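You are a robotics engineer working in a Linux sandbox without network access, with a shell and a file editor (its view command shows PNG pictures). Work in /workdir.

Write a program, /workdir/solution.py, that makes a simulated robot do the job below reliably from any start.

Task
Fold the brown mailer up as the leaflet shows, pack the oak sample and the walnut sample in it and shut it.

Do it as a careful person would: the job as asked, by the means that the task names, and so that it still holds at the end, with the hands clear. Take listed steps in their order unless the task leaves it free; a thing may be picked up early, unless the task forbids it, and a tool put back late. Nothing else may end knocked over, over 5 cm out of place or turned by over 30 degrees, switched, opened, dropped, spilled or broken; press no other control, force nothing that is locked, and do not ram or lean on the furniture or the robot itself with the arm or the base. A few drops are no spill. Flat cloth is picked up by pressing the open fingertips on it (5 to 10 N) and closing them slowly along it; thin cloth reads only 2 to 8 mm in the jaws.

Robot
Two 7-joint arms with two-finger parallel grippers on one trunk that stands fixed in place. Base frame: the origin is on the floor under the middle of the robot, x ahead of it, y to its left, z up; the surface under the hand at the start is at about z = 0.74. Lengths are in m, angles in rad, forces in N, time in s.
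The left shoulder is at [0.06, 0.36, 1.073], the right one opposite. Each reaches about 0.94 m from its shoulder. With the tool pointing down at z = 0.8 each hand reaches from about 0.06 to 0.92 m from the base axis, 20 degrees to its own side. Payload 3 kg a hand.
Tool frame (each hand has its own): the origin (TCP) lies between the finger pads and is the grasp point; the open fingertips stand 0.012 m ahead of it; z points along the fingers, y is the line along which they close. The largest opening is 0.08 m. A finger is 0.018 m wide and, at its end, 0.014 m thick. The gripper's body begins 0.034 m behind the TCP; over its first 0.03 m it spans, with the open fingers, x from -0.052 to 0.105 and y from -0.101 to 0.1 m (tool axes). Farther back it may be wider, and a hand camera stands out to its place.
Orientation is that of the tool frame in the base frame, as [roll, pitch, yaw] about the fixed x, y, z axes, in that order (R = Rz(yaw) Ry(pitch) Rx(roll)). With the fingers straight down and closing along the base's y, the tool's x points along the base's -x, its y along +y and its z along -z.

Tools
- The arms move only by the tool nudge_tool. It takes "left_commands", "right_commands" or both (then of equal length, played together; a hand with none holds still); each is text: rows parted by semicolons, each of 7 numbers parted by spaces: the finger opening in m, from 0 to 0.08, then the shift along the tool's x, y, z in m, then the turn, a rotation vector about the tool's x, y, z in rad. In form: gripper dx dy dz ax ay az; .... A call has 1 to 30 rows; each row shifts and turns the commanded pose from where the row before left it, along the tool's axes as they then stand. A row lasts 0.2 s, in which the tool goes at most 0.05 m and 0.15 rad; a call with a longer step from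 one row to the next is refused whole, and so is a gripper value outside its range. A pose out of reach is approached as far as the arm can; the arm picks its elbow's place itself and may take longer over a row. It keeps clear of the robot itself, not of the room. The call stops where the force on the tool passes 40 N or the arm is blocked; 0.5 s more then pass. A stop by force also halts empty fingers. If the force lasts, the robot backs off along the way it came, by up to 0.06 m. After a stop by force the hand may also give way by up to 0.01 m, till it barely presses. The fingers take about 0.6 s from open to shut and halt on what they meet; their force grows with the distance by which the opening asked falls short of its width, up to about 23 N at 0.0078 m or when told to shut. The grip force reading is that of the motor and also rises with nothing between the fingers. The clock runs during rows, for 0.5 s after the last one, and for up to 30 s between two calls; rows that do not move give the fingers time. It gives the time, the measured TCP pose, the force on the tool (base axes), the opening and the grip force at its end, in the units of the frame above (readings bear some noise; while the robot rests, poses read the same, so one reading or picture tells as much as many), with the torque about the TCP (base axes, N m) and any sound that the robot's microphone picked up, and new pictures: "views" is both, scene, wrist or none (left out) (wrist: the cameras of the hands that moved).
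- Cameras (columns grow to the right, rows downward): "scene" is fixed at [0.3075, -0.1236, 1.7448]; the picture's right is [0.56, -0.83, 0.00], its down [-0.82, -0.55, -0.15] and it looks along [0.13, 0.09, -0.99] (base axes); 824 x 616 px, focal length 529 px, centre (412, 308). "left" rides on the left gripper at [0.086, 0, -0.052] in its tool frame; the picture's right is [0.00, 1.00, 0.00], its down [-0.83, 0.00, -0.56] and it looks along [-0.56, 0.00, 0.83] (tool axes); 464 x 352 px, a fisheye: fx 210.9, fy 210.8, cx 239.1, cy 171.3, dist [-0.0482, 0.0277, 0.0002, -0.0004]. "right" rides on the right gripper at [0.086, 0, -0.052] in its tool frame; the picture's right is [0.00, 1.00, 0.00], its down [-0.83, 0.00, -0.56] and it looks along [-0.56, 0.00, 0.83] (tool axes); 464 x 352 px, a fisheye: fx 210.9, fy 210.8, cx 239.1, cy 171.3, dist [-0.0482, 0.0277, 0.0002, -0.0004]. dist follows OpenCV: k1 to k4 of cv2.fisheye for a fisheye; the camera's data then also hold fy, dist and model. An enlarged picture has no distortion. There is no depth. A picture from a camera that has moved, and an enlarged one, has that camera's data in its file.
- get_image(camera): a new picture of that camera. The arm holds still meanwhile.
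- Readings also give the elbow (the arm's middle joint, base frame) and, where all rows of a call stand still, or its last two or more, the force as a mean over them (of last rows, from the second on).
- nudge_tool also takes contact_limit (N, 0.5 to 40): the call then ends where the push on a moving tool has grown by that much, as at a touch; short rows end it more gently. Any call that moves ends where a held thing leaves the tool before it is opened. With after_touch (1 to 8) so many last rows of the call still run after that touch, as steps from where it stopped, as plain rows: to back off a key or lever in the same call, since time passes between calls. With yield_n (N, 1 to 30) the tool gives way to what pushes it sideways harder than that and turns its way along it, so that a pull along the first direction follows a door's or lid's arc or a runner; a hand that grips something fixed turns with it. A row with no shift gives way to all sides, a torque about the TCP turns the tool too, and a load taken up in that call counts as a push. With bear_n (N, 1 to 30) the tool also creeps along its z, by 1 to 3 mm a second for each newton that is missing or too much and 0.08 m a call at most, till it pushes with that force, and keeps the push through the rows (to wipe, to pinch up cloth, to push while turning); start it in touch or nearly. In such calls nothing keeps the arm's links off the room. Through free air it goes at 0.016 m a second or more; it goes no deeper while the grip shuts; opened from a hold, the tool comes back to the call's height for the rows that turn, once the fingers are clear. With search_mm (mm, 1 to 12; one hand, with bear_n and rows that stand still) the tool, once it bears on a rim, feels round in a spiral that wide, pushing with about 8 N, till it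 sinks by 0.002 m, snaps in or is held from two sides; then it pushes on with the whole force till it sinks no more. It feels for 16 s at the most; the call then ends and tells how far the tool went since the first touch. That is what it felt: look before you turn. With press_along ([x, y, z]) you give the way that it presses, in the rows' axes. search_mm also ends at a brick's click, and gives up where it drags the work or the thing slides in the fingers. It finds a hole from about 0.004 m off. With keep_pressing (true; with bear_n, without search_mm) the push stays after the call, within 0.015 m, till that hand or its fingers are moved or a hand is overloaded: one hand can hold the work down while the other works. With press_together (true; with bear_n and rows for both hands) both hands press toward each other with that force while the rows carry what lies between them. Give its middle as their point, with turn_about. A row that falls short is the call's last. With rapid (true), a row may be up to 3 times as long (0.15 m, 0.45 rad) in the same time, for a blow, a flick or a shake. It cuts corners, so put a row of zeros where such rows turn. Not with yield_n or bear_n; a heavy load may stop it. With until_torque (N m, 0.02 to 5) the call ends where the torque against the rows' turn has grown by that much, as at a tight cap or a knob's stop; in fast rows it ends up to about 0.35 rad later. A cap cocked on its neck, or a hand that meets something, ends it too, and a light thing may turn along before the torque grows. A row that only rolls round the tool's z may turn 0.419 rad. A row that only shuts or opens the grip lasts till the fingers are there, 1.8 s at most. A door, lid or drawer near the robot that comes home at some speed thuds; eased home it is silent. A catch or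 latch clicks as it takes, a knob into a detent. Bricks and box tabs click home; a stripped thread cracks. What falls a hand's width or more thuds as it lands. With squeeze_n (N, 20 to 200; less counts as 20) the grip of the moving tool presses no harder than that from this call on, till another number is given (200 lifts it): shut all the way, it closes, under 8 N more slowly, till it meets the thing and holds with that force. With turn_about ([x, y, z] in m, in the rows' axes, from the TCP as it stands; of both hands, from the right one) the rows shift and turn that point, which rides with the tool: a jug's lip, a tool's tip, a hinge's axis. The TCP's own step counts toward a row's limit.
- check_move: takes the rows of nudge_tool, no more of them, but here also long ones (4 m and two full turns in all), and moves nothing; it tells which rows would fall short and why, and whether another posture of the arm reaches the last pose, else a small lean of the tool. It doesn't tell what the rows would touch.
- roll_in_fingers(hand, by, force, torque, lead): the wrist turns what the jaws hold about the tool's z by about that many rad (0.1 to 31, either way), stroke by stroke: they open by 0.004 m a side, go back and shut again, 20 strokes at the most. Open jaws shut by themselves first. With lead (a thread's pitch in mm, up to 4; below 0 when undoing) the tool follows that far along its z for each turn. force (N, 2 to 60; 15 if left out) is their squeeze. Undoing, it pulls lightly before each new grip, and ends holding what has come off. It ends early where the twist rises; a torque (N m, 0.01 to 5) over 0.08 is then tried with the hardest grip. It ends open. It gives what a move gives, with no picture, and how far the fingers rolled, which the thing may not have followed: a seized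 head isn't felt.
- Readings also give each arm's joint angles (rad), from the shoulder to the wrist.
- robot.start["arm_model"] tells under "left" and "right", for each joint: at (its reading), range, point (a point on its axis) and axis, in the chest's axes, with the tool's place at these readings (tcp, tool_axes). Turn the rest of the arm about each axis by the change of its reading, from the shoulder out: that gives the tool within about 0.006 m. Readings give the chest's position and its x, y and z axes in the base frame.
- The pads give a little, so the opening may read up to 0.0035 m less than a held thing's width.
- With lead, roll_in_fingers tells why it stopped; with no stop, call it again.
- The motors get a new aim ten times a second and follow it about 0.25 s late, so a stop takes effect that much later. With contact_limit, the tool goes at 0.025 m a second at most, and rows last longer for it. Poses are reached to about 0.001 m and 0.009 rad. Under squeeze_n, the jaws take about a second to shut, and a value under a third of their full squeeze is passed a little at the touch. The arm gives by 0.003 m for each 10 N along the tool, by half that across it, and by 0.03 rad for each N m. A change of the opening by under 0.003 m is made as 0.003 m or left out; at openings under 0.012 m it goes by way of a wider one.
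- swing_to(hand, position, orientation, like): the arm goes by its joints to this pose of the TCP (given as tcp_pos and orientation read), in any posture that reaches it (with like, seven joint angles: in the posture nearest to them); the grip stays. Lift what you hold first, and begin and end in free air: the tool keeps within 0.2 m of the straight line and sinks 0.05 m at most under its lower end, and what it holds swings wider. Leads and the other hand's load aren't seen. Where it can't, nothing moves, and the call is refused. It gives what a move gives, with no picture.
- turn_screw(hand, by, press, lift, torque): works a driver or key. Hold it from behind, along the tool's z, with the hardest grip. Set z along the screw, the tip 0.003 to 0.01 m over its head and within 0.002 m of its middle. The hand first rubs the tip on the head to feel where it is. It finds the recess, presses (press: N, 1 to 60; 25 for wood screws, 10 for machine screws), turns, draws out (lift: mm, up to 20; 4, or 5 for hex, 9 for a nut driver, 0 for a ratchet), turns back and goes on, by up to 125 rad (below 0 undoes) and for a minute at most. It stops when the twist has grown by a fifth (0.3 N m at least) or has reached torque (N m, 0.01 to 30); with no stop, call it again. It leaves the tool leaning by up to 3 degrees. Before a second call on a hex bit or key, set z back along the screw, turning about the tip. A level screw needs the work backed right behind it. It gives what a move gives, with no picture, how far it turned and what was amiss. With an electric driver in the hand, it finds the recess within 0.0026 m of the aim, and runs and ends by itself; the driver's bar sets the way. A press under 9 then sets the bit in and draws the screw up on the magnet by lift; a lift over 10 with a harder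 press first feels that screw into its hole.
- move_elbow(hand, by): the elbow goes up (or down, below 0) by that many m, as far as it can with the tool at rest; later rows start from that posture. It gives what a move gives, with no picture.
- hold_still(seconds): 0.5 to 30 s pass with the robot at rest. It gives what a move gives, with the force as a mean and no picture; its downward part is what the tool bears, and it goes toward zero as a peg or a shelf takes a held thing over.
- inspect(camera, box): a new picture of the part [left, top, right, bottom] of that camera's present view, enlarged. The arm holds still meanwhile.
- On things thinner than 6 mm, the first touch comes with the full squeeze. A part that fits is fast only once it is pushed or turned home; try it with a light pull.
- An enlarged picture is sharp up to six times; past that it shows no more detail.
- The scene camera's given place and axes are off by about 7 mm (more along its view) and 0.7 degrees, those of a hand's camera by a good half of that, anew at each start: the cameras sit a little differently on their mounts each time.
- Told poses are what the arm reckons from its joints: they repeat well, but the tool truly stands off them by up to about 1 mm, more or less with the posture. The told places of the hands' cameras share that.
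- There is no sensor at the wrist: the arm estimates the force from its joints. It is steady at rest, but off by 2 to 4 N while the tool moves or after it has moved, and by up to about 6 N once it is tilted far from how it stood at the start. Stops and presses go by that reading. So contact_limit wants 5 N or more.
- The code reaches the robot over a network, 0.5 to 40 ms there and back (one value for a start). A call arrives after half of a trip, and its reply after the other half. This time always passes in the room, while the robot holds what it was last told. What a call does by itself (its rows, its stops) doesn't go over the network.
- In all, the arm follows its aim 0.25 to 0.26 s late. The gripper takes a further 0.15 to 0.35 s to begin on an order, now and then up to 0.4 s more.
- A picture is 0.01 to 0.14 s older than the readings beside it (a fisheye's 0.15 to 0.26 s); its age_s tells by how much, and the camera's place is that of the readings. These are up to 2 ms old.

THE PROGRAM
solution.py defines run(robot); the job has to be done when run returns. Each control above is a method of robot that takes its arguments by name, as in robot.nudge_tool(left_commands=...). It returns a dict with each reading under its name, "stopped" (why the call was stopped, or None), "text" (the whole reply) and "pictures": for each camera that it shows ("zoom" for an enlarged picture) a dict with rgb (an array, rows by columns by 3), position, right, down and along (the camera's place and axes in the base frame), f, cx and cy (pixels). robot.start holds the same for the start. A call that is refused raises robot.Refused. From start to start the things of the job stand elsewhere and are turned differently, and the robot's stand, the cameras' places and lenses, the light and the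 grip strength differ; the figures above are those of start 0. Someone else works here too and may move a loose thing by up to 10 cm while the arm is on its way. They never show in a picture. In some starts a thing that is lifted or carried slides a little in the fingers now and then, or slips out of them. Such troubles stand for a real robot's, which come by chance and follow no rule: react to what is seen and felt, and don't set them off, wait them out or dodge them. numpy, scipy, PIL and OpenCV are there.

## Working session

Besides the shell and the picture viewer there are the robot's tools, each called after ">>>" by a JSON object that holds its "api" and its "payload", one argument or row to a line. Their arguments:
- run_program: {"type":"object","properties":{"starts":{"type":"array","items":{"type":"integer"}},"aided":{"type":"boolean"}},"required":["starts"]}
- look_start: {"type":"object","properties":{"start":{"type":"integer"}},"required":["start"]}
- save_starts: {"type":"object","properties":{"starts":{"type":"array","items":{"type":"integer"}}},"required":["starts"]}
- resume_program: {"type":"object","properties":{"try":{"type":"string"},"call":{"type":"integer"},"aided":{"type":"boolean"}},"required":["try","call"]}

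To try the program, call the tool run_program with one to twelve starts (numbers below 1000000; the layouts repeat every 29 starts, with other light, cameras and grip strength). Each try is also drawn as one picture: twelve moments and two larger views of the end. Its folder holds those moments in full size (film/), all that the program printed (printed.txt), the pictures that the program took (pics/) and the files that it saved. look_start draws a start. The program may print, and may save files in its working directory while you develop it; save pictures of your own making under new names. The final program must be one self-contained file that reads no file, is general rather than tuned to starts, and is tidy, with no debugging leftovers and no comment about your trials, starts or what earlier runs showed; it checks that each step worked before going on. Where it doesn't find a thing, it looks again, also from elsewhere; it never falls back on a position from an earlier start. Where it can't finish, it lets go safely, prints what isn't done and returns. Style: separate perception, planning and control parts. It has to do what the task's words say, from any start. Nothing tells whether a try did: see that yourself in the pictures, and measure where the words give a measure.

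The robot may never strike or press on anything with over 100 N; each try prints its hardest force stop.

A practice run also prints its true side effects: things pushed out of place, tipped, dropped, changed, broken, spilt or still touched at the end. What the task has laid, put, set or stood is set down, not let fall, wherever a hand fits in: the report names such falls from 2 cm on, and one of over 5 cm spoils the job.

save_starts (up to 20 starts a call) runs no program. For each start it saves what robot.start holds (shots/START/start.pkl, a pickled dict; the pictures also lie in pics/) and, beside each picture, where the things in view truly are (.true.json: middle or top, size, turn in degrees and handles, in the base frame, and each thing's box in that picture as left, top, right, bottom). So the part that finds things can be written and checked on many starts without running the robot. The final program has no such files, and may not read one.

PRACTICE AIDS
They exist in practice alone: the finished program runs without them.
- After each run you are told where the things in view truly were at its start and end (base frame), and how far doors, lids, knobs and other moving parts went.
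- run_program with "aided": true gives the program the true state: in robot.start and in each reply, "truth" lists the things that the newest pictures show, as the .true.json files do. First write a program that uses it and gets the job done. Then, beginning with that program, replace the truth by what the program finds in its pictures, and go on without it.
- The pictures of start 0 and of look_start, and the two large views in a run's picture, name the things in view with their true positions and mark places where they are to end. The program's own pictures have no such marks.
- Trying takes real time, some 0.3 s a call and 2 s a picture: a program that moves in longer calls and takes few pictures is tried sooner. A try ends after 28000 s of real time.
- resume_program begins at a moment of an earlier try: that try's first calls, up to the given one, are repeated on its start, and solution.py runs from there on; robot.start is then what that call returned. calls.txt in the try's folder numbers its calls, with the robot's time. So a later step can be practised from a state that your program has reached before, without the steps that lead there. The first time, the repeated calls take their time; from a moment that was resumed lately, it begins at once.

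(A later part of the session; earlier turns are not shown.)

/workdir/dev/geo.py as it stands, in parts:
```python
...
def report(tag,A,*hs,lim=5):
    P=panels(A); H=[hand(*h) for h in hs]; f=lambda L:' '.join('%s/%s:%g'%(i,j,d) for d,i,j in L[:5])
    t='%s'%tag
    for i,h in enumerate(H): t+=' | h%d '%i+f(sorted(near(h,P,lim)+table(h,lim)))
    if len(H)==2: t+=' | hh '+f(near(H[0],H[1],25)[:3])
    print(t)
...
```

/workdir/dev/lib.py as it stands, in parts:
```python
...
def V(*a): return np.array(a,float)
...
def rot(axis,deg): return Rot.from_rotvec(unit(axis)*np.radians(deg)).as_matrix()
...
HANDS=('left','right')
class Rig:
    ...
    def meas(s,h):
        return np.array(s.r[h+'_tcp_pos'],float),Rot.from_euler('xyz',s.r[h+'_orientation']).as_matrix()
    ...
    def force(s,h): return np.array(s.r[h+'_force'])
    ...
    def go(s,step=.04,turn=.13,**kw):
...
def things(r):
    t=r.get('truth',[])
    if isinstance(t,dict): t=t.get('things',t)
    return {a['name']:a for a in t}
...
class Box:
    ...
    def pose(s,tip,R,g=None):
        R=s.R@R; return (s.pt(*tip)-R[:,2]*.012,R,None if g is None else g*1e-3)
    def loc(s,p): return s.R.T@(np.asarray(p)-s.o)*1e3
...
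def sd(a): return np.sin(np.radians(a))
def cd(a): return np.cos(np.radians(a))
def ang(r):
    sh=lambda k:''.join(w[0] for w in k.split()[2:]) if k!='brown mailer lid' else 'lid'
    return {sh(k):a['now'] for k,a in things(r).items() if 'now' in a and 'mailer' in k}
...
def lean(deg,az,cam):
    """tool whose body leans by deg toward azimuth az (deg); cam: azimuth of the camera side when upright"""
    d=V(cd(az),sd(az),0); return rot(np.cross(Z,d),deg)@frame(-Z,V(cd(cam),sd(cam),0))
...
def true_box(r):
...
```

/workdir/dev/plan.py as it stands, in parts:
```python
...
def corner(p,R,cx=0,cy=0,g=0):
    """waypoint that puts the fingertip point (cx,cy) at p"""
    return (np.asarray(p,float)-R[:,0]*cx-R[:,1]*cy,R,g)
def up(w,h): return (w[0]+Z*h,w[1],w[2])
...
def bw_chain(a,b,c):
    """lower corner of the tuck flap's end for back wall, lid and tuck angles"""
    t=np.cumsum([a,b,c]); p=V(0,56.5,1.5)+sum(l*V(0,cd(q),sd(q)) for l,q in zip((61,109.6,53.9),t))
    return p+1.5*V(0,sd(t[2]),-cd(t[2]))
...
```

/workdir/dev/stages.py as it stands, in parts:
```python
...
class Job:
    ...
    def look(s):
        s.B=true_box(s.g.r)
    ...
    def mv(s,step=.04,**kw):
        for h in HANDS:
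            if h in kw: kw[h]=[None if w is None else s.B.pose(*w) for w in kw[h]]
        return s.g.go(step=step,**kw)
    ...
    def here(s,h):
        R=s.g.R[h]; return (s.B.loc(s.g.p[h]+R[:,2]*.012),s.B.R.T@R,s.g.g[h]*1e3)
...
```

>>> {"api": "resume_program", "payload": {
  "try": "029_start0",
  "call": 12,
  "aided": true
}}

```text
start 0: the program ran to its end; ended at 87 s after 29 calls; force stops 0; side effects: mailer left inner is still touched; picture: runs/033_start0/film.png
truly, at the start (base frame, m): brown mailer middle [0.397, 0.05, 0.741], turned -93.0 degrees; oak sample middle [0.394, -0.258, 0.748], turned 83.0 degrees; brown mailer inside top [0.401, 0.05, 0.743], turned -93.0 degrees; walnut sample middle [0.621, -0.184, 0.748], turned -27.0 degrees; brown mailer left lid wing middle [0.576, 0.144, 0.741], turned to 0.0 degrees (shut 90.0, open 0.0); brown mailer left back ear middle [0.49, 0.159, 0.741], turned to 0.0 degrees (shut 90.0, open 0.0); brown mailer lid middle [0.569, 0.039, 0.741], turned to -0.0 degrees (shut 90.0, open 0.0); brown mailer back wall middle [0.484, 0.045, 0.741], turned to -0.0 degrees (shut 90.0, open 0.0); brown mailer tuck flap middle [0.651, 0.034, 0.741], turned to -0.0 degrees (shut 90.0, open 0.0); brown mailer left outer wall middle [0.405, 0.174, 0.741], turned to -0.0 degrees (shut 90.0, open 0.0); brown mailer left wall top middle [0.407, 0.207, 0.741], turned to 0.0 degrees (shut 90.0, open 0.0); brown mailer left inner wall middle [0.409, 0.241, 0.741], turned to 0.0 degrees (shut 90.0, open 0.0); end bracket middle [0.525, -0.438, 0.757], turned 5.0 degrees; brown mailer right lid wing middle [0.564, -0.065, 0.741], turned to 0.0 degrees (shut 90.0, open 0.0); brown mailer right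 back ear middle [0.476, -0.07, 0.741], turned to 0.0 degrees (shut 90.0, open 0.0); brown mailer left front ear middle [0.319, 0.17, 0.741], turned to -0.0 degrees (shut 90.0, open 0.0)
truly, at the end (base frame, m): brown mailer middle [0.398, 0.049, 0.742], turned -93.0 degrees; oak sample middle [0.394, -0.258, 0.748], turned 83.0 degrees; brown mailer inside top [0.402, 0.049, 0.743], turned -93.0 degrees; walnut sample middle [0.621, -0.184, 0.748], turned -27.0 degrees; brown mailer left inner wall middle [0.408, 0.24, 0.741], turned to 0.3 degrees (shut 90.0, open 0.0); brown mailer left wall top middle [0.406, 0.207, 0.741], turned to -0.3 degrees (shut 90.0, open 0.0); brown mailer tuck flap middle [0.652, 0.037, 0.742], turned to 0.9 degrees (shut 90.0, open 0.0); brown mailer left outer wall middle [0.404, 0.173, 0.742], turned to -0.0 degrees (shut 90.0, open 0.0); brown mailer left front ear middle [0.318, 0.168, 0.745], turned to -0.0 degrees (shut 90.0, open 0.0); brown mailer left back ear middle [0.489, 0.16, 0.742], turned to 0.0 degrees (shut 90.0, open 0.0); brown mailer lid middle [0.57, 0.041, 0.742], turned to 0.2 degrees (shut 90.0, open 0.0); brown mailer left lid wing middle [0.576, 0.145, 0.742], turned to 0.0 degrees (shut 90.0, open 0.0); mailer leaflet middle [0.868, 0.014, 0.873], turned -88.0 degrees; brown mailer right lid wing middle [0.566, -0.063, 0.742], turned to 0.0 degrees (shut 90.0, open 0.0); brown mailer front wall middle [0.312, 0.054, 0.745], turned to 6.1 degrees (shut 90.0, open 0.0); brown mailer back wall middle [0.485, 0.045, 0.742], turned to -0.0 degrees (shut 90.0, open 0.0)
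truly, parts that move: brown mailer left lid wing turns from 90 (shut) to 0 (open) degrees: 0 at the start, 0 to 0 on the way, 0 at the end; brown mailer left back ear turns from 90 (shut) to 0 (open) degrees: 0 at the start, 0 to 0 on the way, 0 at the end; brown mailer lid turns from 90 (shut) to 0 (open) degrees: -0 at the start, -0 to 2 on the way, 0.2 at the end; brown mailer back wall turns from 90 (shut) to 0 (open) degrees: -0 at the start, -0.1 to 1.1 on the way, -0 at the end; brown mailer tuck flap turns from 90 (shut) to 0 (open) degrees: -0 at the start, -0 to 0.9 on the way, 0.9 at the end; brown mailer left outer wall turns from 90 (shut) to 0 (open) degrees: -0 at the start, -0 to -0 on the way, -0 at the end; brown mailer left wall top turns from 90 (shut) to 0 (open) degrees: 0 at the start, -0.3 to 0 on the way, -0.3 at the end; brown mailer left inner wall turns from 90 (shut) to 0 (open) degrees: 0 at the start, 0 to 0.3 on the way, 0.3 at the end
side 5 0 (-1.4 z0.0 h0.0|9 -1)(-1.6 z0.7 h0.6|8 -1)(-1.6 z3.0 h3.3|6 -0)(-1.4 z4.2 h4.2|7 -0)(-1.7 z8.3 h8.6|7 -1)
side 5 -8 (-1.1 z1.1 h1.0|9 0)(-1.4 z3.1 h3.0|9 0)(-1.3 z4.2 h4.1|7 -1)(-1.3 z6.1 h6.1|6 -0)(-1.5 z10.5 h10.1|6 1)
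back 5 0 (-1.3 z0.1 h1.4|7 1)(-1.8 z1.2 h2.7|7 1)(-1.7 z3.1 h4.3|7 1)(-1.7 z4.9 h5.9|6 1)(-1.9 z8.9 h10.3|5 1)
back 4 0 (-1.5 z-0.2 h1.4|6 1)(-1.4 z1.5 h3.3|6 1)(-1.3 z2.0 h4.0|6 0)(-1.4 z4.7 h6.3|6 1)(-1.4 z8.4 h9.7|6 1)
```

```bash
cd /workdir; cat > solution.py <<'E'
import sys; sys.path.insert(0,'/workdir/dev')
from stages import *
def run(robot):
    j=Job(robot); g=j.g; j.mv(left=[up(j.here('left'),-2)],step=.002,views='both')
    def tip(d):
        p,R=g.meas('right'); t=j.B.loc(p+R[:,2]*.012); a=ang(g.r); h=bw_chain(*[a.get(k,0) for k in ('bw','lid','tf')])[2]
        return '(%.1f z%.1f h%.1f|%.0f %.0f)'%(t[1]-d-281,t[2],h,*(j.B.R.T@g.force('right'))[1:])
    for k,plan in [(5,[(20,3)]),(5,[(2,1),(20,3)]),(5,[(5,3),(10,3),(20,3)]),(5,[(20,1)]),(5,[(20,6)]),(3,[(20,3)]),(3,[(2,1),(20,3)])]:
        j.look(); R=lean(0,90,-90); d=9
        P=lambda k,z:(V(-20,281+d-k-z*z/450,z),R,0)
        o='%s %s '%(k,plan)
        j.mv(right=[up(j.here('right'),4),P(-5,6)],step=.02)
        j.mv(right=[P(-5,-1),P(k,-1)],step=.002); o+=tip(d)
        for z,s in plan:
            j.mv(right=[P(k,z)],step=s*1e-3,views='wrist'); o+=tip(d)
        print(o)
        j.mv(right=[P(k,8),P(-5,6)],step=.006,views='wrist')
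E
```

```text
(no output)
```

>>> {"api": "resume_program", "payload": {
  "try": "029_start0",
  "call": 12,
  "aided": true
}}

```text
start 0: the program ran to its end; ended at 108 s after 33 calls; force stops 0; side effects: mailer left inner is still touched; picture: runs/034_start0/film.png
truly, at the start (base frame, m): brown mailer middle [0.397, 0.05, 0.741], turned -93.0 degrees; oak sample middle [0.394, -0.258, 0.748], turned 83.0 degrees; brown mailer inside top [0.401, 0.05, 0.743], turned -93.0 degrees; walnut sample middle [0.621, -0.184, 0.748], turned -27.0 degrees; brown mailer left lid wing middle [0.576, 0.144, 0.741], turned to 0.0 degrees (shut 90.0, open 0.0); brown mailer left back ear middle [0.49, 0.159, 0.741], turned to 0.0 degrees (shut 90.0, open 0.0); brown mailer lid middle [0.569, 0.039, 0.741], turned to -0.0 degrees (shut 90.0, open 0.0); brown mailer back wall middle [0.484, 0.045, 0.741], turned to -0.0 degrees (shut 90.0, open 0.0); brown mailer tuck flap middle [0.651, 0.034, 0.741], turned to -0.0 degrees (shut 90.0, open 0.0); brown mailer left outer wall middle [0.405, 0.174, 0.741], turned to -0.0 degrees (shut 90.0, open 0.0); brown mailer left wall top middle [0.407, 0.207, 0.741], turned to 0.0 degrees (shut 90.0, open 0.0); brown mailer left inner wall middle [0.409, 0.241, 0.741], turned to 0.0 degrees (shut 90.0, open 0.0); end bracket middle [0.525, -0.438, 0.757], turned 5.0 degrees; brown mailer right lid wing middle [0.564, -0.065, 0.741], turned to 0.0 degrees (shut 90.0, open 0.0); brown mailer right back ear middle [0.476, -0.07, 0.741], turned to 0.0 degrees (shut 90.0, open 0.0); brown mailer left front ear middle [0.319, 0.17, 0.741], turned to -0.0 degrees (shut 90.0, open 0.0)
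truly, at the end (base frame, m): brown mailer middle [0.396, 0.05, 0.742], turned -93.0 degrees; oak sample middle [0.394, -0.258, 0.748], turned 83.0 degrees; brown mailer inside top [0.4, 0.049, 0.743], turned -93.0 degrees; walnut sample middle [0.621, -0.184, 0.748], turned -27.0 degrees; brown mailer left inner wall middle [0.407, 0.24, 0.741], turned to 0.3 degrees (shut 90.0, open 0.0); brown mailer left wall top middle [0.405, 0.207, 0.741], turned to -0.3 degrees (shut 90.0, open 0.0); brown mailer tuck flap middle [0.65, 0.034, 0.742], turned to 0.0 degrees (shut 90.0, open 0.0); brown mailer left outer wall middle [0.403, 0.173, 0.742], turned to -0.0 degrees (shut 90.0, open 0.0); brown mailer left front ear middle [0.318, 0.169, 0.745], turned to -0.0 degrees (shut 90.0, open 0.0); brown mailer left back ear middle [0.488, 0.159, 0.742], turned to 0.0 degrees (shut 90.0, open 0.0); brown mailer lid middle [0.568, 0.039, 0.742], turned to 0.0 degrees (shut 90.0, open 0.0); brown mailer left lid wing middle [0.575, 0.144, 0.742], turned to 0.1 degrees (shut 90.0, open 0.0); brown mailer right lid wing middle [0.563, -0.065, 0.742], turned to 0.0 degrees (shut 90.0, open 0.0); mailer leaflet middle [0.861, 0.013, 0.873], turned -87.0 degrees; brown mailer front wall middle [0.31, 0.055, 0.745], turned to 6.1 degrees (shut 90.0, open 0.0); brown mailer back wall middle [0.483, 0.044, 0.742], turned to -0.0 degrees (shut 90.0, open 0.0)
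truly, parts that move: brown mailer left lid wing turns from 90 (shut) to 0 (open) degrees: 0 at the start, 0 to 0.1 on the way, 0.1 at the end; brown mailer left back ear turns from 90 (shut) to 0 (open) degrees: 0 at the start, 0 to 0 on the way, 0 at the end; brown mailer lid turns from 90 (shut) to 0 (open) degrees: -0 at the start, -0 to 1.7 on the way, 0 at the end; brown mailer back wall turns from 90 (shut) to 0 (open) degrees: -0 at the start, -0 to 1.3 on the way, -0 at the end; brown mailer tuck flap turns from 90 (shut) to 0 (open) degrees: -0 at the start, -0 to 0.1 on the way, 0 at the end; brown mailer left outer wall turns from 90 (shut) to 0 (open) degrees: -0 at the start, -0 to -0 on the way, -0 at the end; brown mailer left wall top turns from 90 (shut) to 0 (open) degrees: 0 at the start, -0.3 to 0 on the way, -0.3 at the end; brown mailer left inner wall turns from 90 (shut) to 0 (open) degrees: 0 at the start, 0 to 0.3 on the way, 0.3 at the end
5 [(20, 3)] (-0.7 z-0.1 h0.0|8 3)(-5.8 z19.0 h0.0|-2 1)
5 [(2, 1), (20, 3)] (-0.8 z-0.1 h0.0|9 2)(-1.2 z1.7 h1.9|8 -0)(-5.9 z19.7 h0.1|-1 1)
5 [(5, 3), (10, 3), (20, 3)] (-0.8 z-0.2 h0.0|8 2)(-1.4 z4.2 h4.5|8 1)(-1.6 z9.9 h9.9|6 1)(-6.3 z19.4 h0.1|-1 1)
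5 [(20, 1)] (-1.1 z-0.2 h0.0|10 3)(-5.5 z20.0 h0.1|-1 1)
5 [(20, 6)] (-0.5 z0.4 h0.7|9 1)(-5.3 z19.4 h0.1|-3 -1)
3 [(20, 3)] (0.1 z-0.2 h0.1|7 3)(-4.6 z18.8 h0.1|-2 0)
3 [(2, 1), (20, 3)] (0.2 z-0.3 h0.0|7 3)(-0.4 z1.7 h1.9|6 2)(-3.1 z19.3 h0.0|-3 0)
```

```bash
cd /workdir; cat > solution.py <<'E'
import sys; sys.path.insert(0,'/workdir/dev')
from stages import *
def run(robot):
    j=Job(robot); g=j.g; j.mv(left=[up(j.here('left'),-2)],step=.002,views='both')
    def tip(d,lam):
        p,R=g.meas('right'); t=j.B.loc(p+R[:,2]*.012+R[:,0]*.009); a=ang(g.r); A=[a.get(k,0) for k in ('bw','lid','tf')]; h=bw_chain(*A)[2]
        return '(%.1f z%.1f h%.1f a%.1f|%.0f %.0f)'%(t[1]-281,t[2],h,sum(A),*(j.B.R.T@g.force('right'))[1:])
    for k,lam,zs in [(5,0,(9,11,13,15,17,20)),(5,-10,(10,20,30,40,50,60)),(5,8,(3,6,10,15))]:
        j.look(); R=lean(lam,90,-90); d=9
        P=lambda k,z:corner(V(-20,281-k-z*z/420,z+max(0,18*sd(lam))),R,9,0)
        o='%s %s '%(k,lam)
        j.mv(right=[up(j.here('right'),4),P(-5,6)],step=.02)
        j.mv(right=[P(-5,-1),P(k,-1)],step=.002); o+=tip(d,lam)
        for z in zs:
            j.mv(right=[P(k,z)],step=.003,views='wrist'); o+=tip(d,lam)
        print(o)
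        j.mv(right=[P(k,8),P(-5,6)],step=.006,views='wrist')
E
```

```text
(no output)
```

>>> {"api": "resume_program", "payload": {
  "try": "029_start0",
  "call": 12,
  "aided": true
}}

```text
start 0: the program ran to its end; ended at 89 s after 26 calls; force stops 0; side effects: mailer left inner is still touched; picture: runs/035_start0/film.png
truly, at the start (base frame, m): brown mailer middle [0.397, 0.05, 0.741], turned -93.0 degrees; oak sample middle [0.394, -0.258, 0.748], turned 83.0 degrees; brown mailer inside top [0.401, 0.05, 0.743], turned -93.0 degrees; walnut sample middle [0.621, -0.184, 0.748], turned -27.0 degrees; brown mailer left lid wing middle [0.576, 0.144, 0.741], turned to 0.0 degrees (shut 90.0, open 0.0); brown mailer left back ear middle [0.49, 0.159, 0.741], turned to 0.0 degrees (shut 90.0, open 0.0); brown mailer lid middle [0.569, 0.039, 0.741], turned to -0.0 degrees (shut 90.0, open 0.0); brown mailer back wall middle [0.484, 0.045, 0.741], turned to -0.0 degrees (shut 90.0, open 0.0); brown mailer tuck flap middle [0.651, 0.034, 0.741], turned to -0.0 degrees (shut 90.0, open 0.0); brown mailer left outer wall middle [0.405, 0.174, 0.741], turned to -0.0 degrees (shut 90.0, open 0.0); brown mailer left wall top middle [0.407, 0.207, 0.741], turned to 0.0 degrees (shut 90.0, open 0.0); brown mailer left inner wall middle [0.409, 0.241, 0.741], turned to 0.0 degrees (shut 90.0, open 0.0); end bracket middle [0.525, -0.438, 0.757], turned 5.0 degrees; brown mailer right lid wing middle [0.564, -0.065, 0.741], turned to 0.0 degrees (shut 90.0, open 0.0); brown mailer right back ear middle [0.476, -0.07, 0.741], turned to 0.0 degrees (shut 90.0, open 0.0); brown mailer left front ear middle [0.319, 0.17, 0.741], turned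 to -0.0 degrees (shut 90.0, open 0.0)
truly, at the end (base frame, m): brown mailer middle [0.397, 0.049, 0.742], turned -93.0 degrees; oak sample middle [0.394, -0.258, 0.748], turned 83.0 degrees; brown mailer inside top [0.401, 0.049, 0.743], turned -93.0 degrees; walnut sample middle [0.621, -0.184, 0.748], turned -27.0 degrees; brown mailer left inner wall middle [0.408, 0.24, 0.741], turned to 0.3 degrees (shut 90.0, open 0.0); brown mailer left wall top middle [0.406, 0.207, 0.741], turned to -0.3 degrees (shut 90.0, open 0.0); brown mailer tuck flap middle [0.651, 0.036, 0.742], turned to -0.0 degrees (shut 90.0, open 0.0); brown mailer left outer wall middle [0.404, 0.173, 0.742], turned to 0.0 degrees (shut 90.0, open 0.0); brown mailer left front ear middle [0.318, 0.169, 0.745], turned to -0.0 degrees (shut 90.0, open 0.0); brown mailer left back ear middle [0.489, 0.159, 0.742], turned to 0.0 degrees (shut 90.0, open 0.0); brown mailer lid middle [0.569, 0.04, 0.742], turned to 0.0 degrees (shut 90.0, open 0.0); brown mailer left lid wing middle [0.576, 0.144, 0.742], turned to 0.1 degrees (shut 90.0, open 0.0); mailer leaflet middle [0.861, 0.013, 0.873], turned -87.0 degrees; brown mailer right lid wing middle [0.564, -0.064, 0.742], turned to 0.0 degrees (shut 90.0, open 0.0); brown mailer front wall middle [0.311, 0.054, 0.745], turned to 6.1 degrees (shut 90.0, open 0.0); brown mailer back wall middle [0.484, 0.045, 0.742], turned to -0.0 degrees (shut 90.0, open 0.0)
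truly, parts that move: brown mailer left lid wing turns from 90 (shut) to 0 (open) degrees: 0 at the start, 0 to 0.1 on the way, 0.1 at the end; brown mailer left back ear turns from 90 (shut) to 0 (open) degrees: 0 at the start, 0 to 0 on the way, 0 at the end; brown mailer lid turns from 90 (shut) to 0 (open) degrees: -0 at the start, -0.1 to 5.2 on the way, 0 at the end; brown mailer back wall turns from 90 (shut) to 0 (open) degrees: -0 at the start, -0 to 3.5 on the way, -0 at the end; brown mailer tuck flap turns from 90 (shut) to 0 (open) degrees: -0 at the start, -0 to 1.9 on the way, -0 at the end; brown mailer left outer wall turns from 90 (shut) to 0 (open) degrees: -0 at the start, -0.1 to -0 on the way, 0 at the end; brown mailer left wall top turns from 90 (shut) to 0 (open) degrees: 0 at the start, -0.3 to 0 on the way, -0.3 at the end; brown mailer left inner wall turns from 90 (shut) to 0 (open) degrees: 0 at the start, 0 to 0.3 on the way, 0.3 at the end
5 0 (-0.7 z-0.1 h0.0 a0.0|9 4)(-1.7 z9.0 h9.3 a2.8|6 1)(-5.4 z10.1 h0.6 a0.2|-2 1)(-5.2 z12.9 h0.6 a0.2|-3 1)(-5.0 z14.7 h0.6 a0.2|-3 0)(-5.5 z16.7 h0.6 a0.2|-3 -1)(-5.2 z19.7 h0.6 a0.2|-3 0)
5 -10 (-0.1 z-0.3 h0.6 a0.2|8 2)(-1.1 z9.0 h9.5 a3.8|9 0)(-2.1 z20.2 h20.3 a7.3|6 1)(-3.5 z30.1 h30.2 a10.6|6 1)(-8.3 z39.3 h0.7 a0.9|0 1)(-10.9 z48.9 h0.7 a0.9|-2 0)(-13.5 z59.4 h0.7 a0.9|-1 1)
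5 8 (-1.7 z2.0 h0.7 a0.9|6 1)(-4.4 z4.8 h0.0 a0.0|-1 -1)(-4.2 z7.9 h0.0 a0.0|-2 -1)(-5.7 z11.1 h0.0 a0.0|-1 1)(-6.3 z16.7 h0.0 a0.0|-0 -1)
```

```bash
cd /workdir; cat > dev/plan.py <<'E'
"""hand paths in the blank frame (mm): waypoints are (fingertip centre, R, opening)"""
from lib import *
def corner(p,R,cx=0,cy=0,g=0):
    """waypoint that puts the fingertip point (cx,cy) at p"""
    return (np.asarray(p,float)-R[:,0]*cx-R[:,1]*cy,R,g)
def up(w,h): return (w[0]+Z*h,w[1],w[2])
def off(w,*d): return (w[0]+V(*d),w[1],w[2])
def grip(w,g): return (w[0],w[1],g)
def press_at(u,v,R,g=0,z=3):
    low=min((R[:,0]*a+R[:,1]*b)[2] for a in (-9,9) for b in (-14-g/2,14+g/2))
    return (V(u,v,z-low),R,g)
def rng(a,b,step): return np.linspace(a,b,int(np.ceil(abs(b-a)/step))+1)
def chain(hinge,out,lengths,angles):
    """end of a row of panels (mid thickness), its direction and its upper normal"""
    t=np.cumsum(angles); p=hinge+sum(l*(out*cd(q)+Z*sd(q)) for l,q in zip(lengths,t))
    return p,out*cd(t[-1])+Z*sd(t[-1]),Z*cd(t[-1])-out*sd(t[-1])
def touch(p,R,inward,depth,g=0):
    """the finger's face that looks inward meets p, depth mm above the tip"""
    a=R.T@inward
    if abs(a[0])>abs(a[1]): return corner(p+R[:,2]*depth,R,9*np.sign(a[0]),0,g)
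    return corner(p+R[:,2]*depth,R,0,(14+g/2)*np.sign(a[1]),g)
# front wall
FW_HOLD=press_at(-25,15,lean(42,90,-90))
FWH=V(42,-56.5,1.5)
def fw_first(a,k):
    e,d,n=chain(FWH,-Y,[60.3],[a]); return touch(e+1.5*n-k*d,lean(10,90,0),Y,3.05)
def fw_push(a,k=5,m=0):
    R=lean(np.interp(a,(50,100,130,145),(0,33,33,26)),-90,0); e,d,n=chain(FWH,-Y,[60.3],[a])
    edge=e-k*d-1.5*n+R[:,2]*m
    face=FWH+np.interp(a,(75,130),(50,48))*d-1.5*n
    t=np.clip((a-62)/13,0,1)
    return corner(edge*(1-t)+face*t,R,0,14*np.sign(R[1,1]))
# back wall
def side_hold(s,u=180,v=0): return press_at(s*u,v,lean(22,90-90*s,90-90*s),60)
BWL=(61,109.6,53.9)
def bw_first(T,k):
    e,d,n=chain(V(-40,56.5,1.5),Y,BWL,T*V(.38,.45,.17)); return touch(e+1.5*n-k*d,lean(T+10,-90,-90),-Y,3.05)
def bw_push(a,k=3,m=0):
    b,c=np.interp(a,(0,15),(0,15)),np.interp(a,(0,15),(0,5)); T=a+b+c; u=np.interp(a,(15,70),(-40,15))
    R=rot(Y,np.interp(a,(15,60),(0,15)))@lean(0,90,-90)
    e,d,n=chain(V(u,56.5,1.5),Y,BWL,(a,b,c)); w=np.clip((T-75)/15,0,1)
    p=e-1.5*n-k*d-m*((1-w)*Z+w*d)-d*np.interp(a,(80,125),(0,80))
    return corner(p,R,np.interp(T,(170,190),(9,-9)),0)
E
cat > dev/stages.py <<'E'
from plan import *
import time
T0=time.time()
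class Job:
    def __init__(s,robot):
        s.robot=robot; s.g=Rig(robot); s.A={}; s.B=true_box(robot.start)
    def look(s):
        s.B=true_box(s.g.r)
    def st(s,t,*keys,h=None):
        g=s.g; s.A.update(ang(g.r)); m=things(g.r).get('brown mailer'); o='%-7s t%.0f '%(t,g.r['time'])
        for k in ([h] if h else HANDS):
            p,R=g.meas(k); o+='%s%s F%s '%(k[0],np.round(s.B.loc(p+R[:,2]*.012)).astype(int),np.round(s.B.R.T@g.force(k)).astype(int))
        a=ang(g.r); o+=' '.join('%s=%s'%(k,'%.0f'%a[k] if k in a else '?') for k in keys)
        if m: o+=' @%s %.0f/%s'%(np.round(s.B.loc(m['centre']))[:2].astype(int),m['yaw']-s.B.yaw,m['tilt'])
        print(' '.join(o.split()))
    def mv(s,step=.04,**kw):
        for h in HANDS:
            if h in kw: kw[h]=[None if w is None else s.B.pose(*w) for w in kw[h]]
        return s.g.go(step=step,**kw)
    def hold(s,t): s.g.r=s.robot.hold_still(seconds=t)
    def here(s,h):
        R=s.g.R[h]; return (s.B.loc(s.g.p[h]+R[:,2]*.012),s.B.R.T@R,s.g.g[h]*1e3)
    def front(s):
        H=FW_HOLD; w0=fw_first(0,-7)
        s.mv(left=[up(H,130),up(H,9)],right=[off(w0,0,-10,130),up(w0,9)])
        s.mv(left=[up(H,-8.5)],right=[up(w0,-.8)],step=.002,views='wrist'); s.st('hold')
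        s.mv(right=[up(fw_first(0,4),-.8)],step=.003)
        s.mv(right=[fw_first(a,4+a/12) for a in rng(0,22,3)],step=.003); s.st('22','fw')
        w1=fw_push(0,-7)
        s.mv(right=[fw_first(a,3+a/10) for a in rng(19,7,4)]+[up(fw_first(5,-7),2),up(w1,3),w1],step=.004); s.st('rel','fw')
        s.mv(right=[up(fw_push(0,5),0)]+[fw_push(a,5,np.interp(a,(5,50),(4,6))) for a in range(5,60,5)],step=.003); s.st('55','fw')
        s.mv(right=[fw_push(a,4,9) for a in range(60,147,5)],step=.005); s.st('145','fw','rfe')
        s.hold(15); s.st('held','fw','rfe')
        s.mv(right=[fw_push(a,0,9) for a in range(135,60,-10)]+[off(fw_push(65,0,9),0,-5,30)],step=.01); s.st('rel','fw','rfe')
        s.mv(left=[up(H,20),up(H,110)],right=[off(fw_push(65,0,9),60,0,100)],views='scene')
    def back(s):
        H=side_hold(-1); w0=bw_first(0,-7); K=('bw','lid','tf','low')
        s.mv(left=[up(H,110),up(H,9)],right=[(V(100,0,200),w0[1],0),None])
        s.mv(right=[up(w0,100),up(w0,9)])
        s.mv(left=[up(H,-8)],right=[up(w0,-.8)],step=.002,views='wrist'); s.st('hold')
        s.mv(right=[up(bw_first(0,4),-.8)],step=.003)
        s.mv(right=[bw_first(T,4) for T in (1,2,4,7,10,14,18,22,26,30)],step=.008); s.st('T30',*K)
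        w1=bw_push(0,-7)
        s.mv(right=[bw_first(T,4) for T in (24,18,12,8)]+[bw_first(5,-7),up(w1,4)],step=.012)
        s.mv(right=[w1],step=.003,views='wrist'); s.st('rel',*K)
        s.mv(right=[bw_push(0,4)]+[bw_push(a,3.5,5) for a in (2,3,5)],step=.003); s.st('5',*K)
        s.mv(right=[bw_push(a,3,5) for a in (7,10,15,20,25,30)],step=.01,views='scene'); s.st('30',*K)
        s.mv(right=[bw_push(a,3,5) for a in range(35,61,5)],step=.015); s.st('60',*K)
        s.mv(right=[bw_push(a,3,np.interp(a,(60,80),(5,12))) for a in range(65,101,5)],step=.015,views='scene'); s.st('100',*K)
        s.mv(right=[bw_push(a,3,12) for a in range(104,146,4)],step=.015,views='scene'); s.st('144',*K,'rbe')
        s.hold(15); s.st('held',*K,'rbe')
        s.mv(right=[bw_push(a,3,12) for a in range(140,59,-8)]+[off(bw_push(60,3,12),0,10,40)],step=.03,views='scene'); s.st('rel',*K,'rbe')
        s.mv(left=[up(H,20),up(H,110)],right=[off(bw_push(60,3,12),200,-50,40)],views='scene'); s.st('end',*K,'fw')
E
cat > solution.py <<'E'
import sys; sys.path.insert(0,'/workdir/dev')
from stages import *
def run(robot):
    j=Job(robot); j.front(); j.look(); j.back()
E
cd dev; python3 - <<'E'
from geo import *; from plan import *
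for a in (0,22): report('fw1 %d'%a,dict(fw=a),fw_first(a,0),FW_HOLD)
for T in (0,15,30): report('bw1 %d'%T,dict(fw=83,bw=.38*T,lid=.45*T,tf=.17*T),bw_first(T,0),side_hold(-1))
for a in (15,30,50,70,90,110,130,144): report('bw %d'%a,dict(fw=83,bw=a,lid=15,tf=5),bw_push(a,0,12),side_hold(-1)); print(bw_push(a,0,12)[0])
E
```

```text
fw1 0 | h0 tip-/fw:-0 tip-/table:-0 tip+/table:2.4 | h1 tip+/base:0 tip-/base:0 tip+/table:3 tip-/table:3 | hh body/cam:24
fw1 22 | h0 tip-/fw:-0.6 | h1 tip+/base:0 tip-/base:0 tip+/table:3 tip-/table:3 | hh body/cam:24
bw1 0 | h0 tip+/table:-0 tip+/tf:0 tip-/table:-0 tip-/tf:0 | h1 tip+/liw:0 tip-/liw:0 tip+/table:3 tip-/table:3 | hh 
bw1 15 | h0 tip+/tf:0 tip-/tf:0 | h1 tip+/liw:0 tip-/liw:0 tip+/table:3 tip-/table:3 | hh 
bw1 30 | h0 tip+/tf:-0 tip-/tf:-0 | h1 tip+/liw:0 tip-/liw:0 tip+/table:3 tip-/table:3 | hh 
bw 15 | h0 tip+/tf:0 tip-/tf:0 dia+/tf:2.3 dia-/tf:2.3 | h1 tip+/liw:0 tip-/liw:0 tip+/table:3 tip-/table:3 | hh 
[-40.     264.3505  89.775 ]
bw 30 | h0 tip+/tf:-0 tip-/tf:-0 dia-/tf:2.1 dia+/tf:3 | h1 tip+/liw:0 tip-/liw:0 tip+/table:3 tip-/table:3 | hh 
[-25.     231.6218 137.8245]
bw 50 | h0 tip+/tf:0 tip-/tf:0 dia-/tf:0.8 dia+/tf:3.4 | h1 tip+/liw:0 tip-/liw:0 tip+/table:3 tip-/table:3 | hh 
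[ -5.     170.8734 185.6964]
bw 70 | h0 dia-/tf:0 tip+/tf:0 tip-/tf:0 dia+/tf:3.5 | h1 tip+/liw:0 tip-/liw:0 tip+/table:3 tip-/table:3 | hh 
[ 15.      97.4155 209.9042]
bw 90 | h0 tip-/tf:-1.2 tip+/tf:-0 dia-/tf:4 | h1 tip+/liw:0 tip-/liw:0 tip+/table:3 tip-/table:3 | hh 
[ 15.      30.2927 191.546 ]
bw 110 | h0 tip-/lid:-1.1 tip+/lid:1 | h1 tip+/liw:0 tip-/liw:0 tip+/table:3 tip-/table:3 | hh 
[ 15.      -9.7289 140.8061]
bw 130 | h0 tip-/lid:0.3 tip+/lid:3.3 cam/tf:3.6 | h1 tip+/liw:0 tip-/liw:0 tip+/table:3 tip-/table:3 | hh 
[ 15.     -29.7435  93.3417]
bw 144 | h0 tip-/lid:-0.1 tip+/lid:3.3 tip-/fw:4.5 | h1 tip+/liw:0 tip-/liw:0 tip+/table:3 tip-/table:3 | hh 
[ 15.     -49.1329  67.5721]
```

```bash
cd /workdir; sed -i 's/np.interp(a,(80,125),(0,80))/np.interp(a,(80,130),(0,55))/' dev/plan.py
```

```text
(no output)
```

>>> {"api": "run_program", "payload": {
  "starts": [0],
  "aided": true
}}

```text
start 0: the program ran to its end; ended at 100 s after 25 calls; force stops 0; side effects: none; picture: runs/036_start0/film.png
truly, at the start (base frame, m): brown mailer middle [0.397, 0.05, 0.741], turned -93.0 degrees; oak sample middle [0.394, -0.258, 0.748], turned 83.0 degrees; brown mailer inside top [0.401, 0.05, 0.743], turned -93.0 degrees; walnut sample middle [0.621, -0.184, 0.748], turned -27.0 degrees; brown mailer left lid wing middle [0.576, 0.144, 0.741], turned to 0.0 degrees (shut 90.0, open 0.0); brown mailer left back ear middle [0.49, 0.159, 0.741], turned to 0.0 degrees (shut 90.0, open 0.0); brown mailer lid middle [0.569, 0.039, 0.741], turned to -0.0 degrees (shut 90.0, open 0.0); brown mailer back wall middle [0.484, 0.045, 0.741], turned to -0.0 degrees (shut 90.0, open 0.0); brown mailer tuck flap middle [0.651, 0.034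, 0.741], turned to -0.0 degrees (shut 90.0, open 0.0); brown mailer left outer wall middle [0.405, 0.174, 0.741], turned to -0.0 degrees (shut 90.0, open 0.0); brown mailer left wall top middle [0.407, 0.207, 0.741], turned to 0.0 degrees (shut 90.0, open 0.0); brown mailer left inner wall middle [0.409, 0.241, 0.741], turned to 0.0 degrees (shut 90.0, open 0.0); end bracket middle [0.525, -0.438, 0.757], turned 5.0 degrees; brown mailer right lid wing middle [0.564, -0.065, 0.741], turned to 0.0 degrees (shut 90.0, open 0.0); brown mailer right back ear middle [0.476, -0.07, 0.741], turned to 0.0 degrees (shut 90.0, open 0.0); brown mailer left front ear middle [0.319, 0.17, 0.741], turned to -0.0 degrees (shut 90.0, open 0.0)
truly, at the end (base frame, m): brown mailer middle [0.402, 0.049, 0.742], turned -92.0 degrees; oak sample middle [0.394, -0.258, 0.748], turned 83.0 degrees; brown mailer inside top [0.406, 0.049, 0.743], turned -92.0 degrees; walnut sample middle [0.621, -0.184, 0.748], turned -27.0 degrees; brown mailer left inner wall middle [0.407, 0.24, 0.742], turned to 0.2 degrees (shut 90.0, open 0.0); brown mailer left wall top middle [0.406, 0.207, 0.742], turned to -0.2 degrees (shut 90.0, open 0.0); brown mailer left front ear middle [0.343, 0.166, 0.77], turned to -1.4 degrees (shut 90.0, open 0.0); brown mailer left outer wall middle [0.405, 0.173, 0.742], turned to -0.0 degrees (shut 90.0, open 0.0); brown mailer left back ear middle [0.491, 0.162, 0.742], turned to 0.0 degrees (shut 90.0, open 0.0); brown mailer front wall middle [0.34, 0.051, 0.771], turned to 80.2 degrees (shut 90.0, open 0.0); brown mailer left lid wing middle [0.578, 0.149, 0.742], turned to 0.0 degrees (shut 90.0, open 0.0); brown mailer back wall middle [0.489, 0.047, 0.742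], turned to -0.0 degrees (shut 90.0, open 0.0); brown mailer right inner wall middle [0.397, -0.142, 0.742], turned to -0.0 degrees (shut 90.0, open 0.0); brown mailer right back ear middle [0.484, -0.068, 0.742], turned to 0.0 degrees (shut 90.0, open 0.0); brown mailer right wall top middle [0.398, -0.109, 0.742], turned to 0.0 degrees (shut 90.0, open 0.0); red sanding drum middle [0.543, 0.443, 0.75], turned 90.0 degrees
truly, parts that move: brown mailer left lid wing turns from 90 (shut) to 0 (open) degrees: 0 at the start, 0 to 0 on the way, 0 at the end; brown mailer left back ear turns from 90 (shut) to 0 (open) degrees: 0 at the start, 0 to 0 on the way, 0 at the end; brown mailer lid turns from 90 (shut) to 0 (open) degrees: -0 at the start, -0 to 0.1 on the way, 0 at the end; brown mailer back wall turns from 90 (shut) to 0 (open) degrees: -0 at the start, -0.1 to -0 on the way, -0 at the end; brown mailer tuck flap turns from 90 (shut) to 0 (open) degrees: -0 at the start, -0 to 0.6 on the way, 0.6 at the end; brown mailer left outer wall turns from 90 (shut) to 0 (open) degrees: -0 at the start, -0.1 to -0 on the way, -0 at the end; brown mailer left wall top turns from 90 (shut) to 0 (open) degrees: 0 at the start, -0.2 to 0 on the way, -0.2 at the end; brown mailer left inner wall turns from 90 (shut) to 0 (open) degrees: 0 at the start, 0 to 0.3 on the way, 0.2 at the end
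hold t7 l[-25 15 9] F[-1 -3 26] r[ 41 -139 1] F[1 0 0] @[0 0] 1/0
22 t10 l[-24 18 8] F[ 2 4 21] r[ 43 -123 21] F[ 3 -8 -2] fw=17 @[1 4] 1/0
rel t13 l[-24 18 8] F[ 2 4 22] r[ 41 -138 0] F[ 0 -2 2] fw=2 @[1 4] 1/0
55 t18 l[-24 19 8] F[ 2 8 18] r[ 43 -107 40] F[ 6 -14 6] fw=42 @[1 6] 2/0
145 t23 l[-25 20 8] F[ 0 7 21] r[ 41 -31 25] F[ 3 -7 5] fw=135 rfe=-1 @[0 8] 3/0
held t38 l[-25 20 8] F[ 1 8 19] r[ 41 -31 25] F[ 4 -6 5] fw=135 rfe=-2 @[0 8] 3/0
rel t41 l[-25 20 8] F[ 1 8 19] r[ 42 -99 75] F[ 2 -2 1] fw=80 rfe=-1 @[0 8] 3/0
hold t53 l[-180 0 6] F[ 0 -3 24] r[-41 297 1] F[ 3 -1 2] @[0 0] -0/0
T30 t58 l[-180 0 6] F[ 0 -3 25] r[-41 267 90] F[ 3 -1 0] bw=-0 lid=0 tf=1 low=-0 @[ 0 -2] -1/0
rel t62 l[-180 0 6] F[-1 -3 25] r[-41 297 0] F[ 2 -2 0] bw=-0 lid=0 tf=1 low=-0 @[ 0 -2] -1/0
5 t66 l[-180 -1 6] F[-1 -3 24] r[-41 283 30] F[ 1 -1 0] bw=-0 lid=0 tf=1 low=-0 @[ 0 -3] -1/0
30 t69 l[-180 -1 6] F[-1 -3 24] r[-25 229 143] F[0 0 0] bw=-0 lid=0 tf=1 low=-0 @[ 0 -3] -1/0
60 t72 l[-180 -1 6] F[-1 -3 24] r[ 5 134 206] F[ 0 -1 0] bw=-0 lid=0 tf=1 low=-0 @[ 0 -3] -1/0
100 t76 l[-180 0 6] F[-1 -3 24] r[ 14 1 177] F[2 0 1] bw=-0 lid=? tf=? low=-0 @[ 0 -3] -1/0
144 t79 l[-180 0 6] F[ 0 -3 24] r[ 14 -71 75] F[ 3 -3 0] bw=-0 lid=? tf=? low=-0 rbe=0 @[ 0 -3] -1/0
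held t94 l[-180 0 6] F[ 0 -3 24] r[ 15 -71 75] F[ 3 -2 1] bw=-0 lid=? tf=? low=-0 rbe=0 @[ 0 -3] -1/0
rel t98 l[-180 0 6] F[-1 -3 25] r[ 5 144 239] F[ 2 -1 1] bw=-0 lid=0 tf=1 low=-0 rbe=0 @[ 0 -3] -1/0
end t100 l[-181 -1 117] F[-2 4 -1] r[204 85 238] F[0 0 0] bw=-0 lid=? tf=? low=-0 fw=80 @[ 0 -2] -1/0
```

```bash
cd /workdir; cat runs/036_start0/calls.txt | tr '\n' ';' | cut -c1-600; cat > solution.py <<'E'
import sys; sys.path.insert(0,'/workdir/dev')
from stages import *
def run(robot):
    j=Job(robot); g=j.g; j.mv(left=[up(j.here('left'),-1)],step=.002,views='both')
    def tip():
        p,R=g.meas('right'); t=j.B.loc(p+R[:,2]*.012+R[:,0]*.009); a=ang(g.r); A=[a.get(k,0) for k in ('bw','lid','tf')]; h=bw_chain(*A)
        return '(%.1f z%.1f|%.1f h%.1f a%.1f|%.0f %.0f)'%(t[1]-281,t[2],h[1]-281,h[2],sum(A),*(j.B.R.T@g.force('right'))[1:])
    def bw_chain(*A):
        e,d,n=chain(V(-40,56.5,1.5),Y,BWL,A); return e-1.5*n
    def P(T,k,lam):
        e,d,n=chain(V(-40,56.5,1.5),Y,BWL,T*V(.38,.45,.17)); return touch(e+1.5*n-k*d,lean(lam,-90,-90),-Y,3.05)
    for k,f in [(5,lambda T:10+T),(5,lambda T:20)]:
        j.look(); o='%s '%k
        j.mv(right=[up(j.here('right'),4),up(P(0,-6,f(0)),6)],step=.02)
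        j.mv(right=[up(P(0,-6,f(0)),-1),up(P(0,k,f(0)),-1)],step=.002); o+=tip()
        for T in (2,5,10,15,20):
            j.mv(right=[P(T,k,f(T))],step=.005,views='wrist'); o+=tip()
        j.mv(right=[P(T,k,f(T)) for T in (15,10,5)]+[P(3,-7,f(0))],step=.008,views='wrist'); print(o+tip())
E
```

```text
1 4.3 s nudge_tool;2 6.7 s nudge_tool;3 8.0 s nudge_tool;4 10.3 s nudge_tool;5 12.9 s nudge_tool;6 18.4 s nudge_tool;7 22.8 s nudge_tool;8 38.3 s hold_still;9 41.4 s nudge_tool;10 43.2 s nudge_tool;11 47.3 s nudge_tool;12 50.4 s nudge_tool;13 52.8 s nudge_tool;14 54.1 s nudge_tool;15 58.2 s nudge_tool;16 61.1 s nudge_tool;17 62.0 s nudge_tool;18 65.6 s nudge_tool;19 69.1 s nudge_tool;20 72.1 s nudge_tool;21 75.8 s nudge_tool;22 78.6 s nudge_tool;23 94.2 s hold_still;24 97.5 s nudge_tool;25 99.9 s nudge_tool;
```

>>> {"api": "resume_program", "payload": {
  "try": "036_start0",
  "call": 13,
  "aided": true
}}

```text
start 0: the program ran to its end; ended at 77 s after 17 calls; force stops 0; side effects: mailer left inner is still touched; picture: runs/037_start0/film.png
truly, at the start (base frame, m): brown mailer middle [0.397, 0.05, 0.741], turned -93.0 degrees; oak sample middle [0.394, -0.258, 0.748], turned 83.0 degrees; brown mailer inside top [0.401, 0.05, 0.743], turned -93.0 degrees; walnut sample middle [0.621, -0.184, 0.748], turned -27.0 degrees; brown mailer left lid wing middle [0.576, 0.144, 0.741], turned to 0.0 degrees (shut 90.0, open 0.0); brown mailer left back ear middle [0.49, 0.159, 0.741], turned to 0.0 degrees (shut 90.0, open 0.0); brown mailer lid middle [0.569, 0.039, 0.741], turned to -0.0 degrees (shut 90.0, open 0.0); brown mailer back wall middle [0.484, 0.045, 0.741], turned to -0.0 degrees (shut 90.0, open 0.0); brown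 mailer tuck flap middle [0.651, 0.034, 0.741], turned to -0.0 degrees (shut 90.0, open 0.0); brown mailer left outer wall middle [0.405, 0.174, 0.741], turned to -0.0 degrees (shut 90.0, open 0.0); brown mailer left wall top middle [0.407, 0.207, 0.741], turned to 0.0 degrees (shut 90.0, open 0.0); brown mailer left inner wall middle [0.409, 0.241, 0.741], turned to 0.0 degrees (shut 90.0, open 0.0); end bracket middle [0.525, -0.438, 0.757], turned 5.0 degrees; brown mailer right lid wing middle [0.564, -0.065, 0.741], turned to 0.0 degrees (shut 90.0, open 0.0); brown mailer right back ear middle [0.476, -0.07, 0.741], turned to 0.0 degrees (shut 90.0, open 0.0); brown mailer left front ear middle [0.319, 0.17, 0.741], turned to -0.0 degrees (shut 90.0, open 0.0)
truly, at the end (base frame, m): brown mailer middle [0.4, 0.049, 0.742], turned -92.0 degrees; oak sample middle [0.394, -0.258, 0.748], turned 83.0 degrees; brown mailer inside top [0.404, 0.049, 0.743], turned -92.0 degrees; walnut sample middle [0.621, -0.184, 0.748], turned -27.0 degrees; brown mailer left inner wall middle [0.407, 0.24, 0.741], turned to 0.3 degrees (shut 90.0, open 0.0); brown mailer left wall top middle [0.406, 0.207, 0.741], turned to -0.3 degrees (shut 90.0, open 0.0); brown mailer tuck flap middle [0.654, 0.041, 0.742], turned to -0.1 degrees (shut 90.0, open 0.0); brown mailer left outer wall middle [0.405, 0.173, 0.742], turned to 0.0 degrees (shut 90.0, open 0.0); brown mailer left front ear middle [0.342, 0.166, 0.77], turned to -1.4 degrees (shut 90.0, open 0.0); brown mailer left back ear middle [0.49, 0.161, 0.742], turned to 0.0 degrees (shut 90.0, open 0.0); brown mailer lid middle [0.573, 0.044, 0.742], turned to 0.0 degrees (shut 90.0, open 0.0); brown mailer left lid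 wing middle [0.577, 0.148, 0.742], turned to 0.0 degrees (shut 90.0, open 0.0); mailer leaflet middle [0.861, 0.013, 0.873], turned -87.0 degrees; brown mailer right lid wing middle [0.57, -0.061, 0.742], turned to 0.0 degrees (shut 90.0, open 0.0); brown mailer front wall middle [0.339, 0.051, 0.771], turned to 80.2 degrees (shut 90.0, open 0.0); brown mailer back wall middle [0.488, 0.046, 0.741], turned to -0.0 degrees (shut 90.0, open 0.0)
truly, parts that move: brown mailer left lid wing turns from 90 (shut) to 0 (open) degrees: 0 at the start, 0 to 0 on the way, 0 at the end; brown mailer left back ear turns from 90 (shut) to 0 (open) degrees: 0 at the start, 0 to 0 on the way, 0 at the end; brown mailer lid turns from 90 (shut) to 0 (open) degrees: -0 at the start, -0 to 2.7 on the way, 0 at the end; brown mailer back wall turns from 90 (shut) to 0 (open) degrees: -0 at the start, -0 to 1.2 on the way, -0 at the end; brown mailer tuck flap turns from 90 (shut) to 0 (open) degrees: -0 at the start, -0.1 to 1.3 on the way, -0.1 at the end; brown mailer left outer wall turns from 90 (shut) to 0 (open) degrees: -0 at the start, -0.1 to -0 on the way, 0 at the end; brown mailer left wall top turns from 90 (shut) to 0 (open) degrees: 0 at the start, -0.3 to 0 on the way, -0.3 at the end; brown mailer left inner wall turns from 90 (shut) to 0 (open) degrees: 0 at the start, 0 to 0.3 on the way, 0.3 at the end
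5 (-0.6 z-0.3|0.0 h0.0 a0.0|9 2)(-0.8 z5.5|-0.0 h5.6 a2.2|8 1)(-1.3 z14.5|-0.4 h13.6 a5.2|7 2)(-6.1 z28.2|0.0 h1.0 a1.1|-0 -1)(-8.7 z42.4|0.0 h1.0 a1.1|-2 1)(-11.8 z55.2|0.0 h1.0 a1.1|-2 1)(7.4 z7.9|0.0 h1.0 a1.1|-2 0)
5 (0.7 z-0.3|0.0 h0.9 a1.0|10 4)(-3.5 z4.4|-0.0 h-0.1 a-0.1|-1 1)(-4.1 z13.6|-0.0 h-0.1 a-0.1|-1 1)(-5.3 z27.5|-0.0 h-0.1 a-0.1|-1 0)(-8.9 z41.6|-0.0 h-0.1 a-0.1|0 1)(-12.3 z55.0|-0.0 h-0.1 a-0.1|-2 1)(7.9 z8.5|-0.0 h-0.1 a-0.1|-1 2)
```

```bash
cd /workdir; cat > solution.py <<'E'
import sys; sys.path.insert(0,'/workdir/dev')
from stages import *
def run(robot):
    j=Job(robot); g=j.g; j.mv(left=[up(j.here('left'),-1)],step=.002,views='both')
    def tip():
        p,R=g.meas('right'); t=j.B.loc(p+R[:,2]*.012+R[:,1]*.014*np.sign(-(j.B.R.T@R)[1,1])); a=ang(g.r); A=[a.get(k,0) for k in ('bw','lid','tf')]; h=bw_chain(*A)
        return '(%.1f z%.1f|%.1f h%.1f a%.1f|%.0f %.0f)'%(t[1]-281,t[2],h[1]-281,h[2],sum(A),*(j.B.R.T@g.force('right'))[1:])
    def bw_chain(*A):
        e,d,n=chain(V(-40,56.5,1.5),Y,BWL,A); return e-1.5*n
    def P(T,k,lam):
        e,d,n=chain(V(-40,56.5,1.5),Y,BWL,T*V(.33,.47,.2)); return touch(e+1.5*n-k*d,lean(lam,-90,0),-Y,3.05)
    j.mv(right=[up(j.here('right'),40),up(P(0,60,12),40)])
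    for k,f in [(5,lambda T:19),(5,lambda T:12),(4,lambda T:12+T*.6)]:
        j.look(); o='%s '%k
        j.mv(right=[up(j.here('right'),4),up(P(0,-6,f(0)),6)],step=.02)
        j.mv(right=[up(P(0,-6,f(0)),-1),up(P(0,k,f(0)),-1)],step=.002); o+=tip()
        for T in (3,10,16,22,28):
            j.mv(right=[P(T,k,f(T))],step=.005,views='wrist'); o+=tip()
        j.mv(right=[P(T,k,f(T)) for T in (22,15,10,7)]+[P(5,-7,f(0))],step=.008,views='wrist'); print(o+tip())
E
```

```text
(no output)
```

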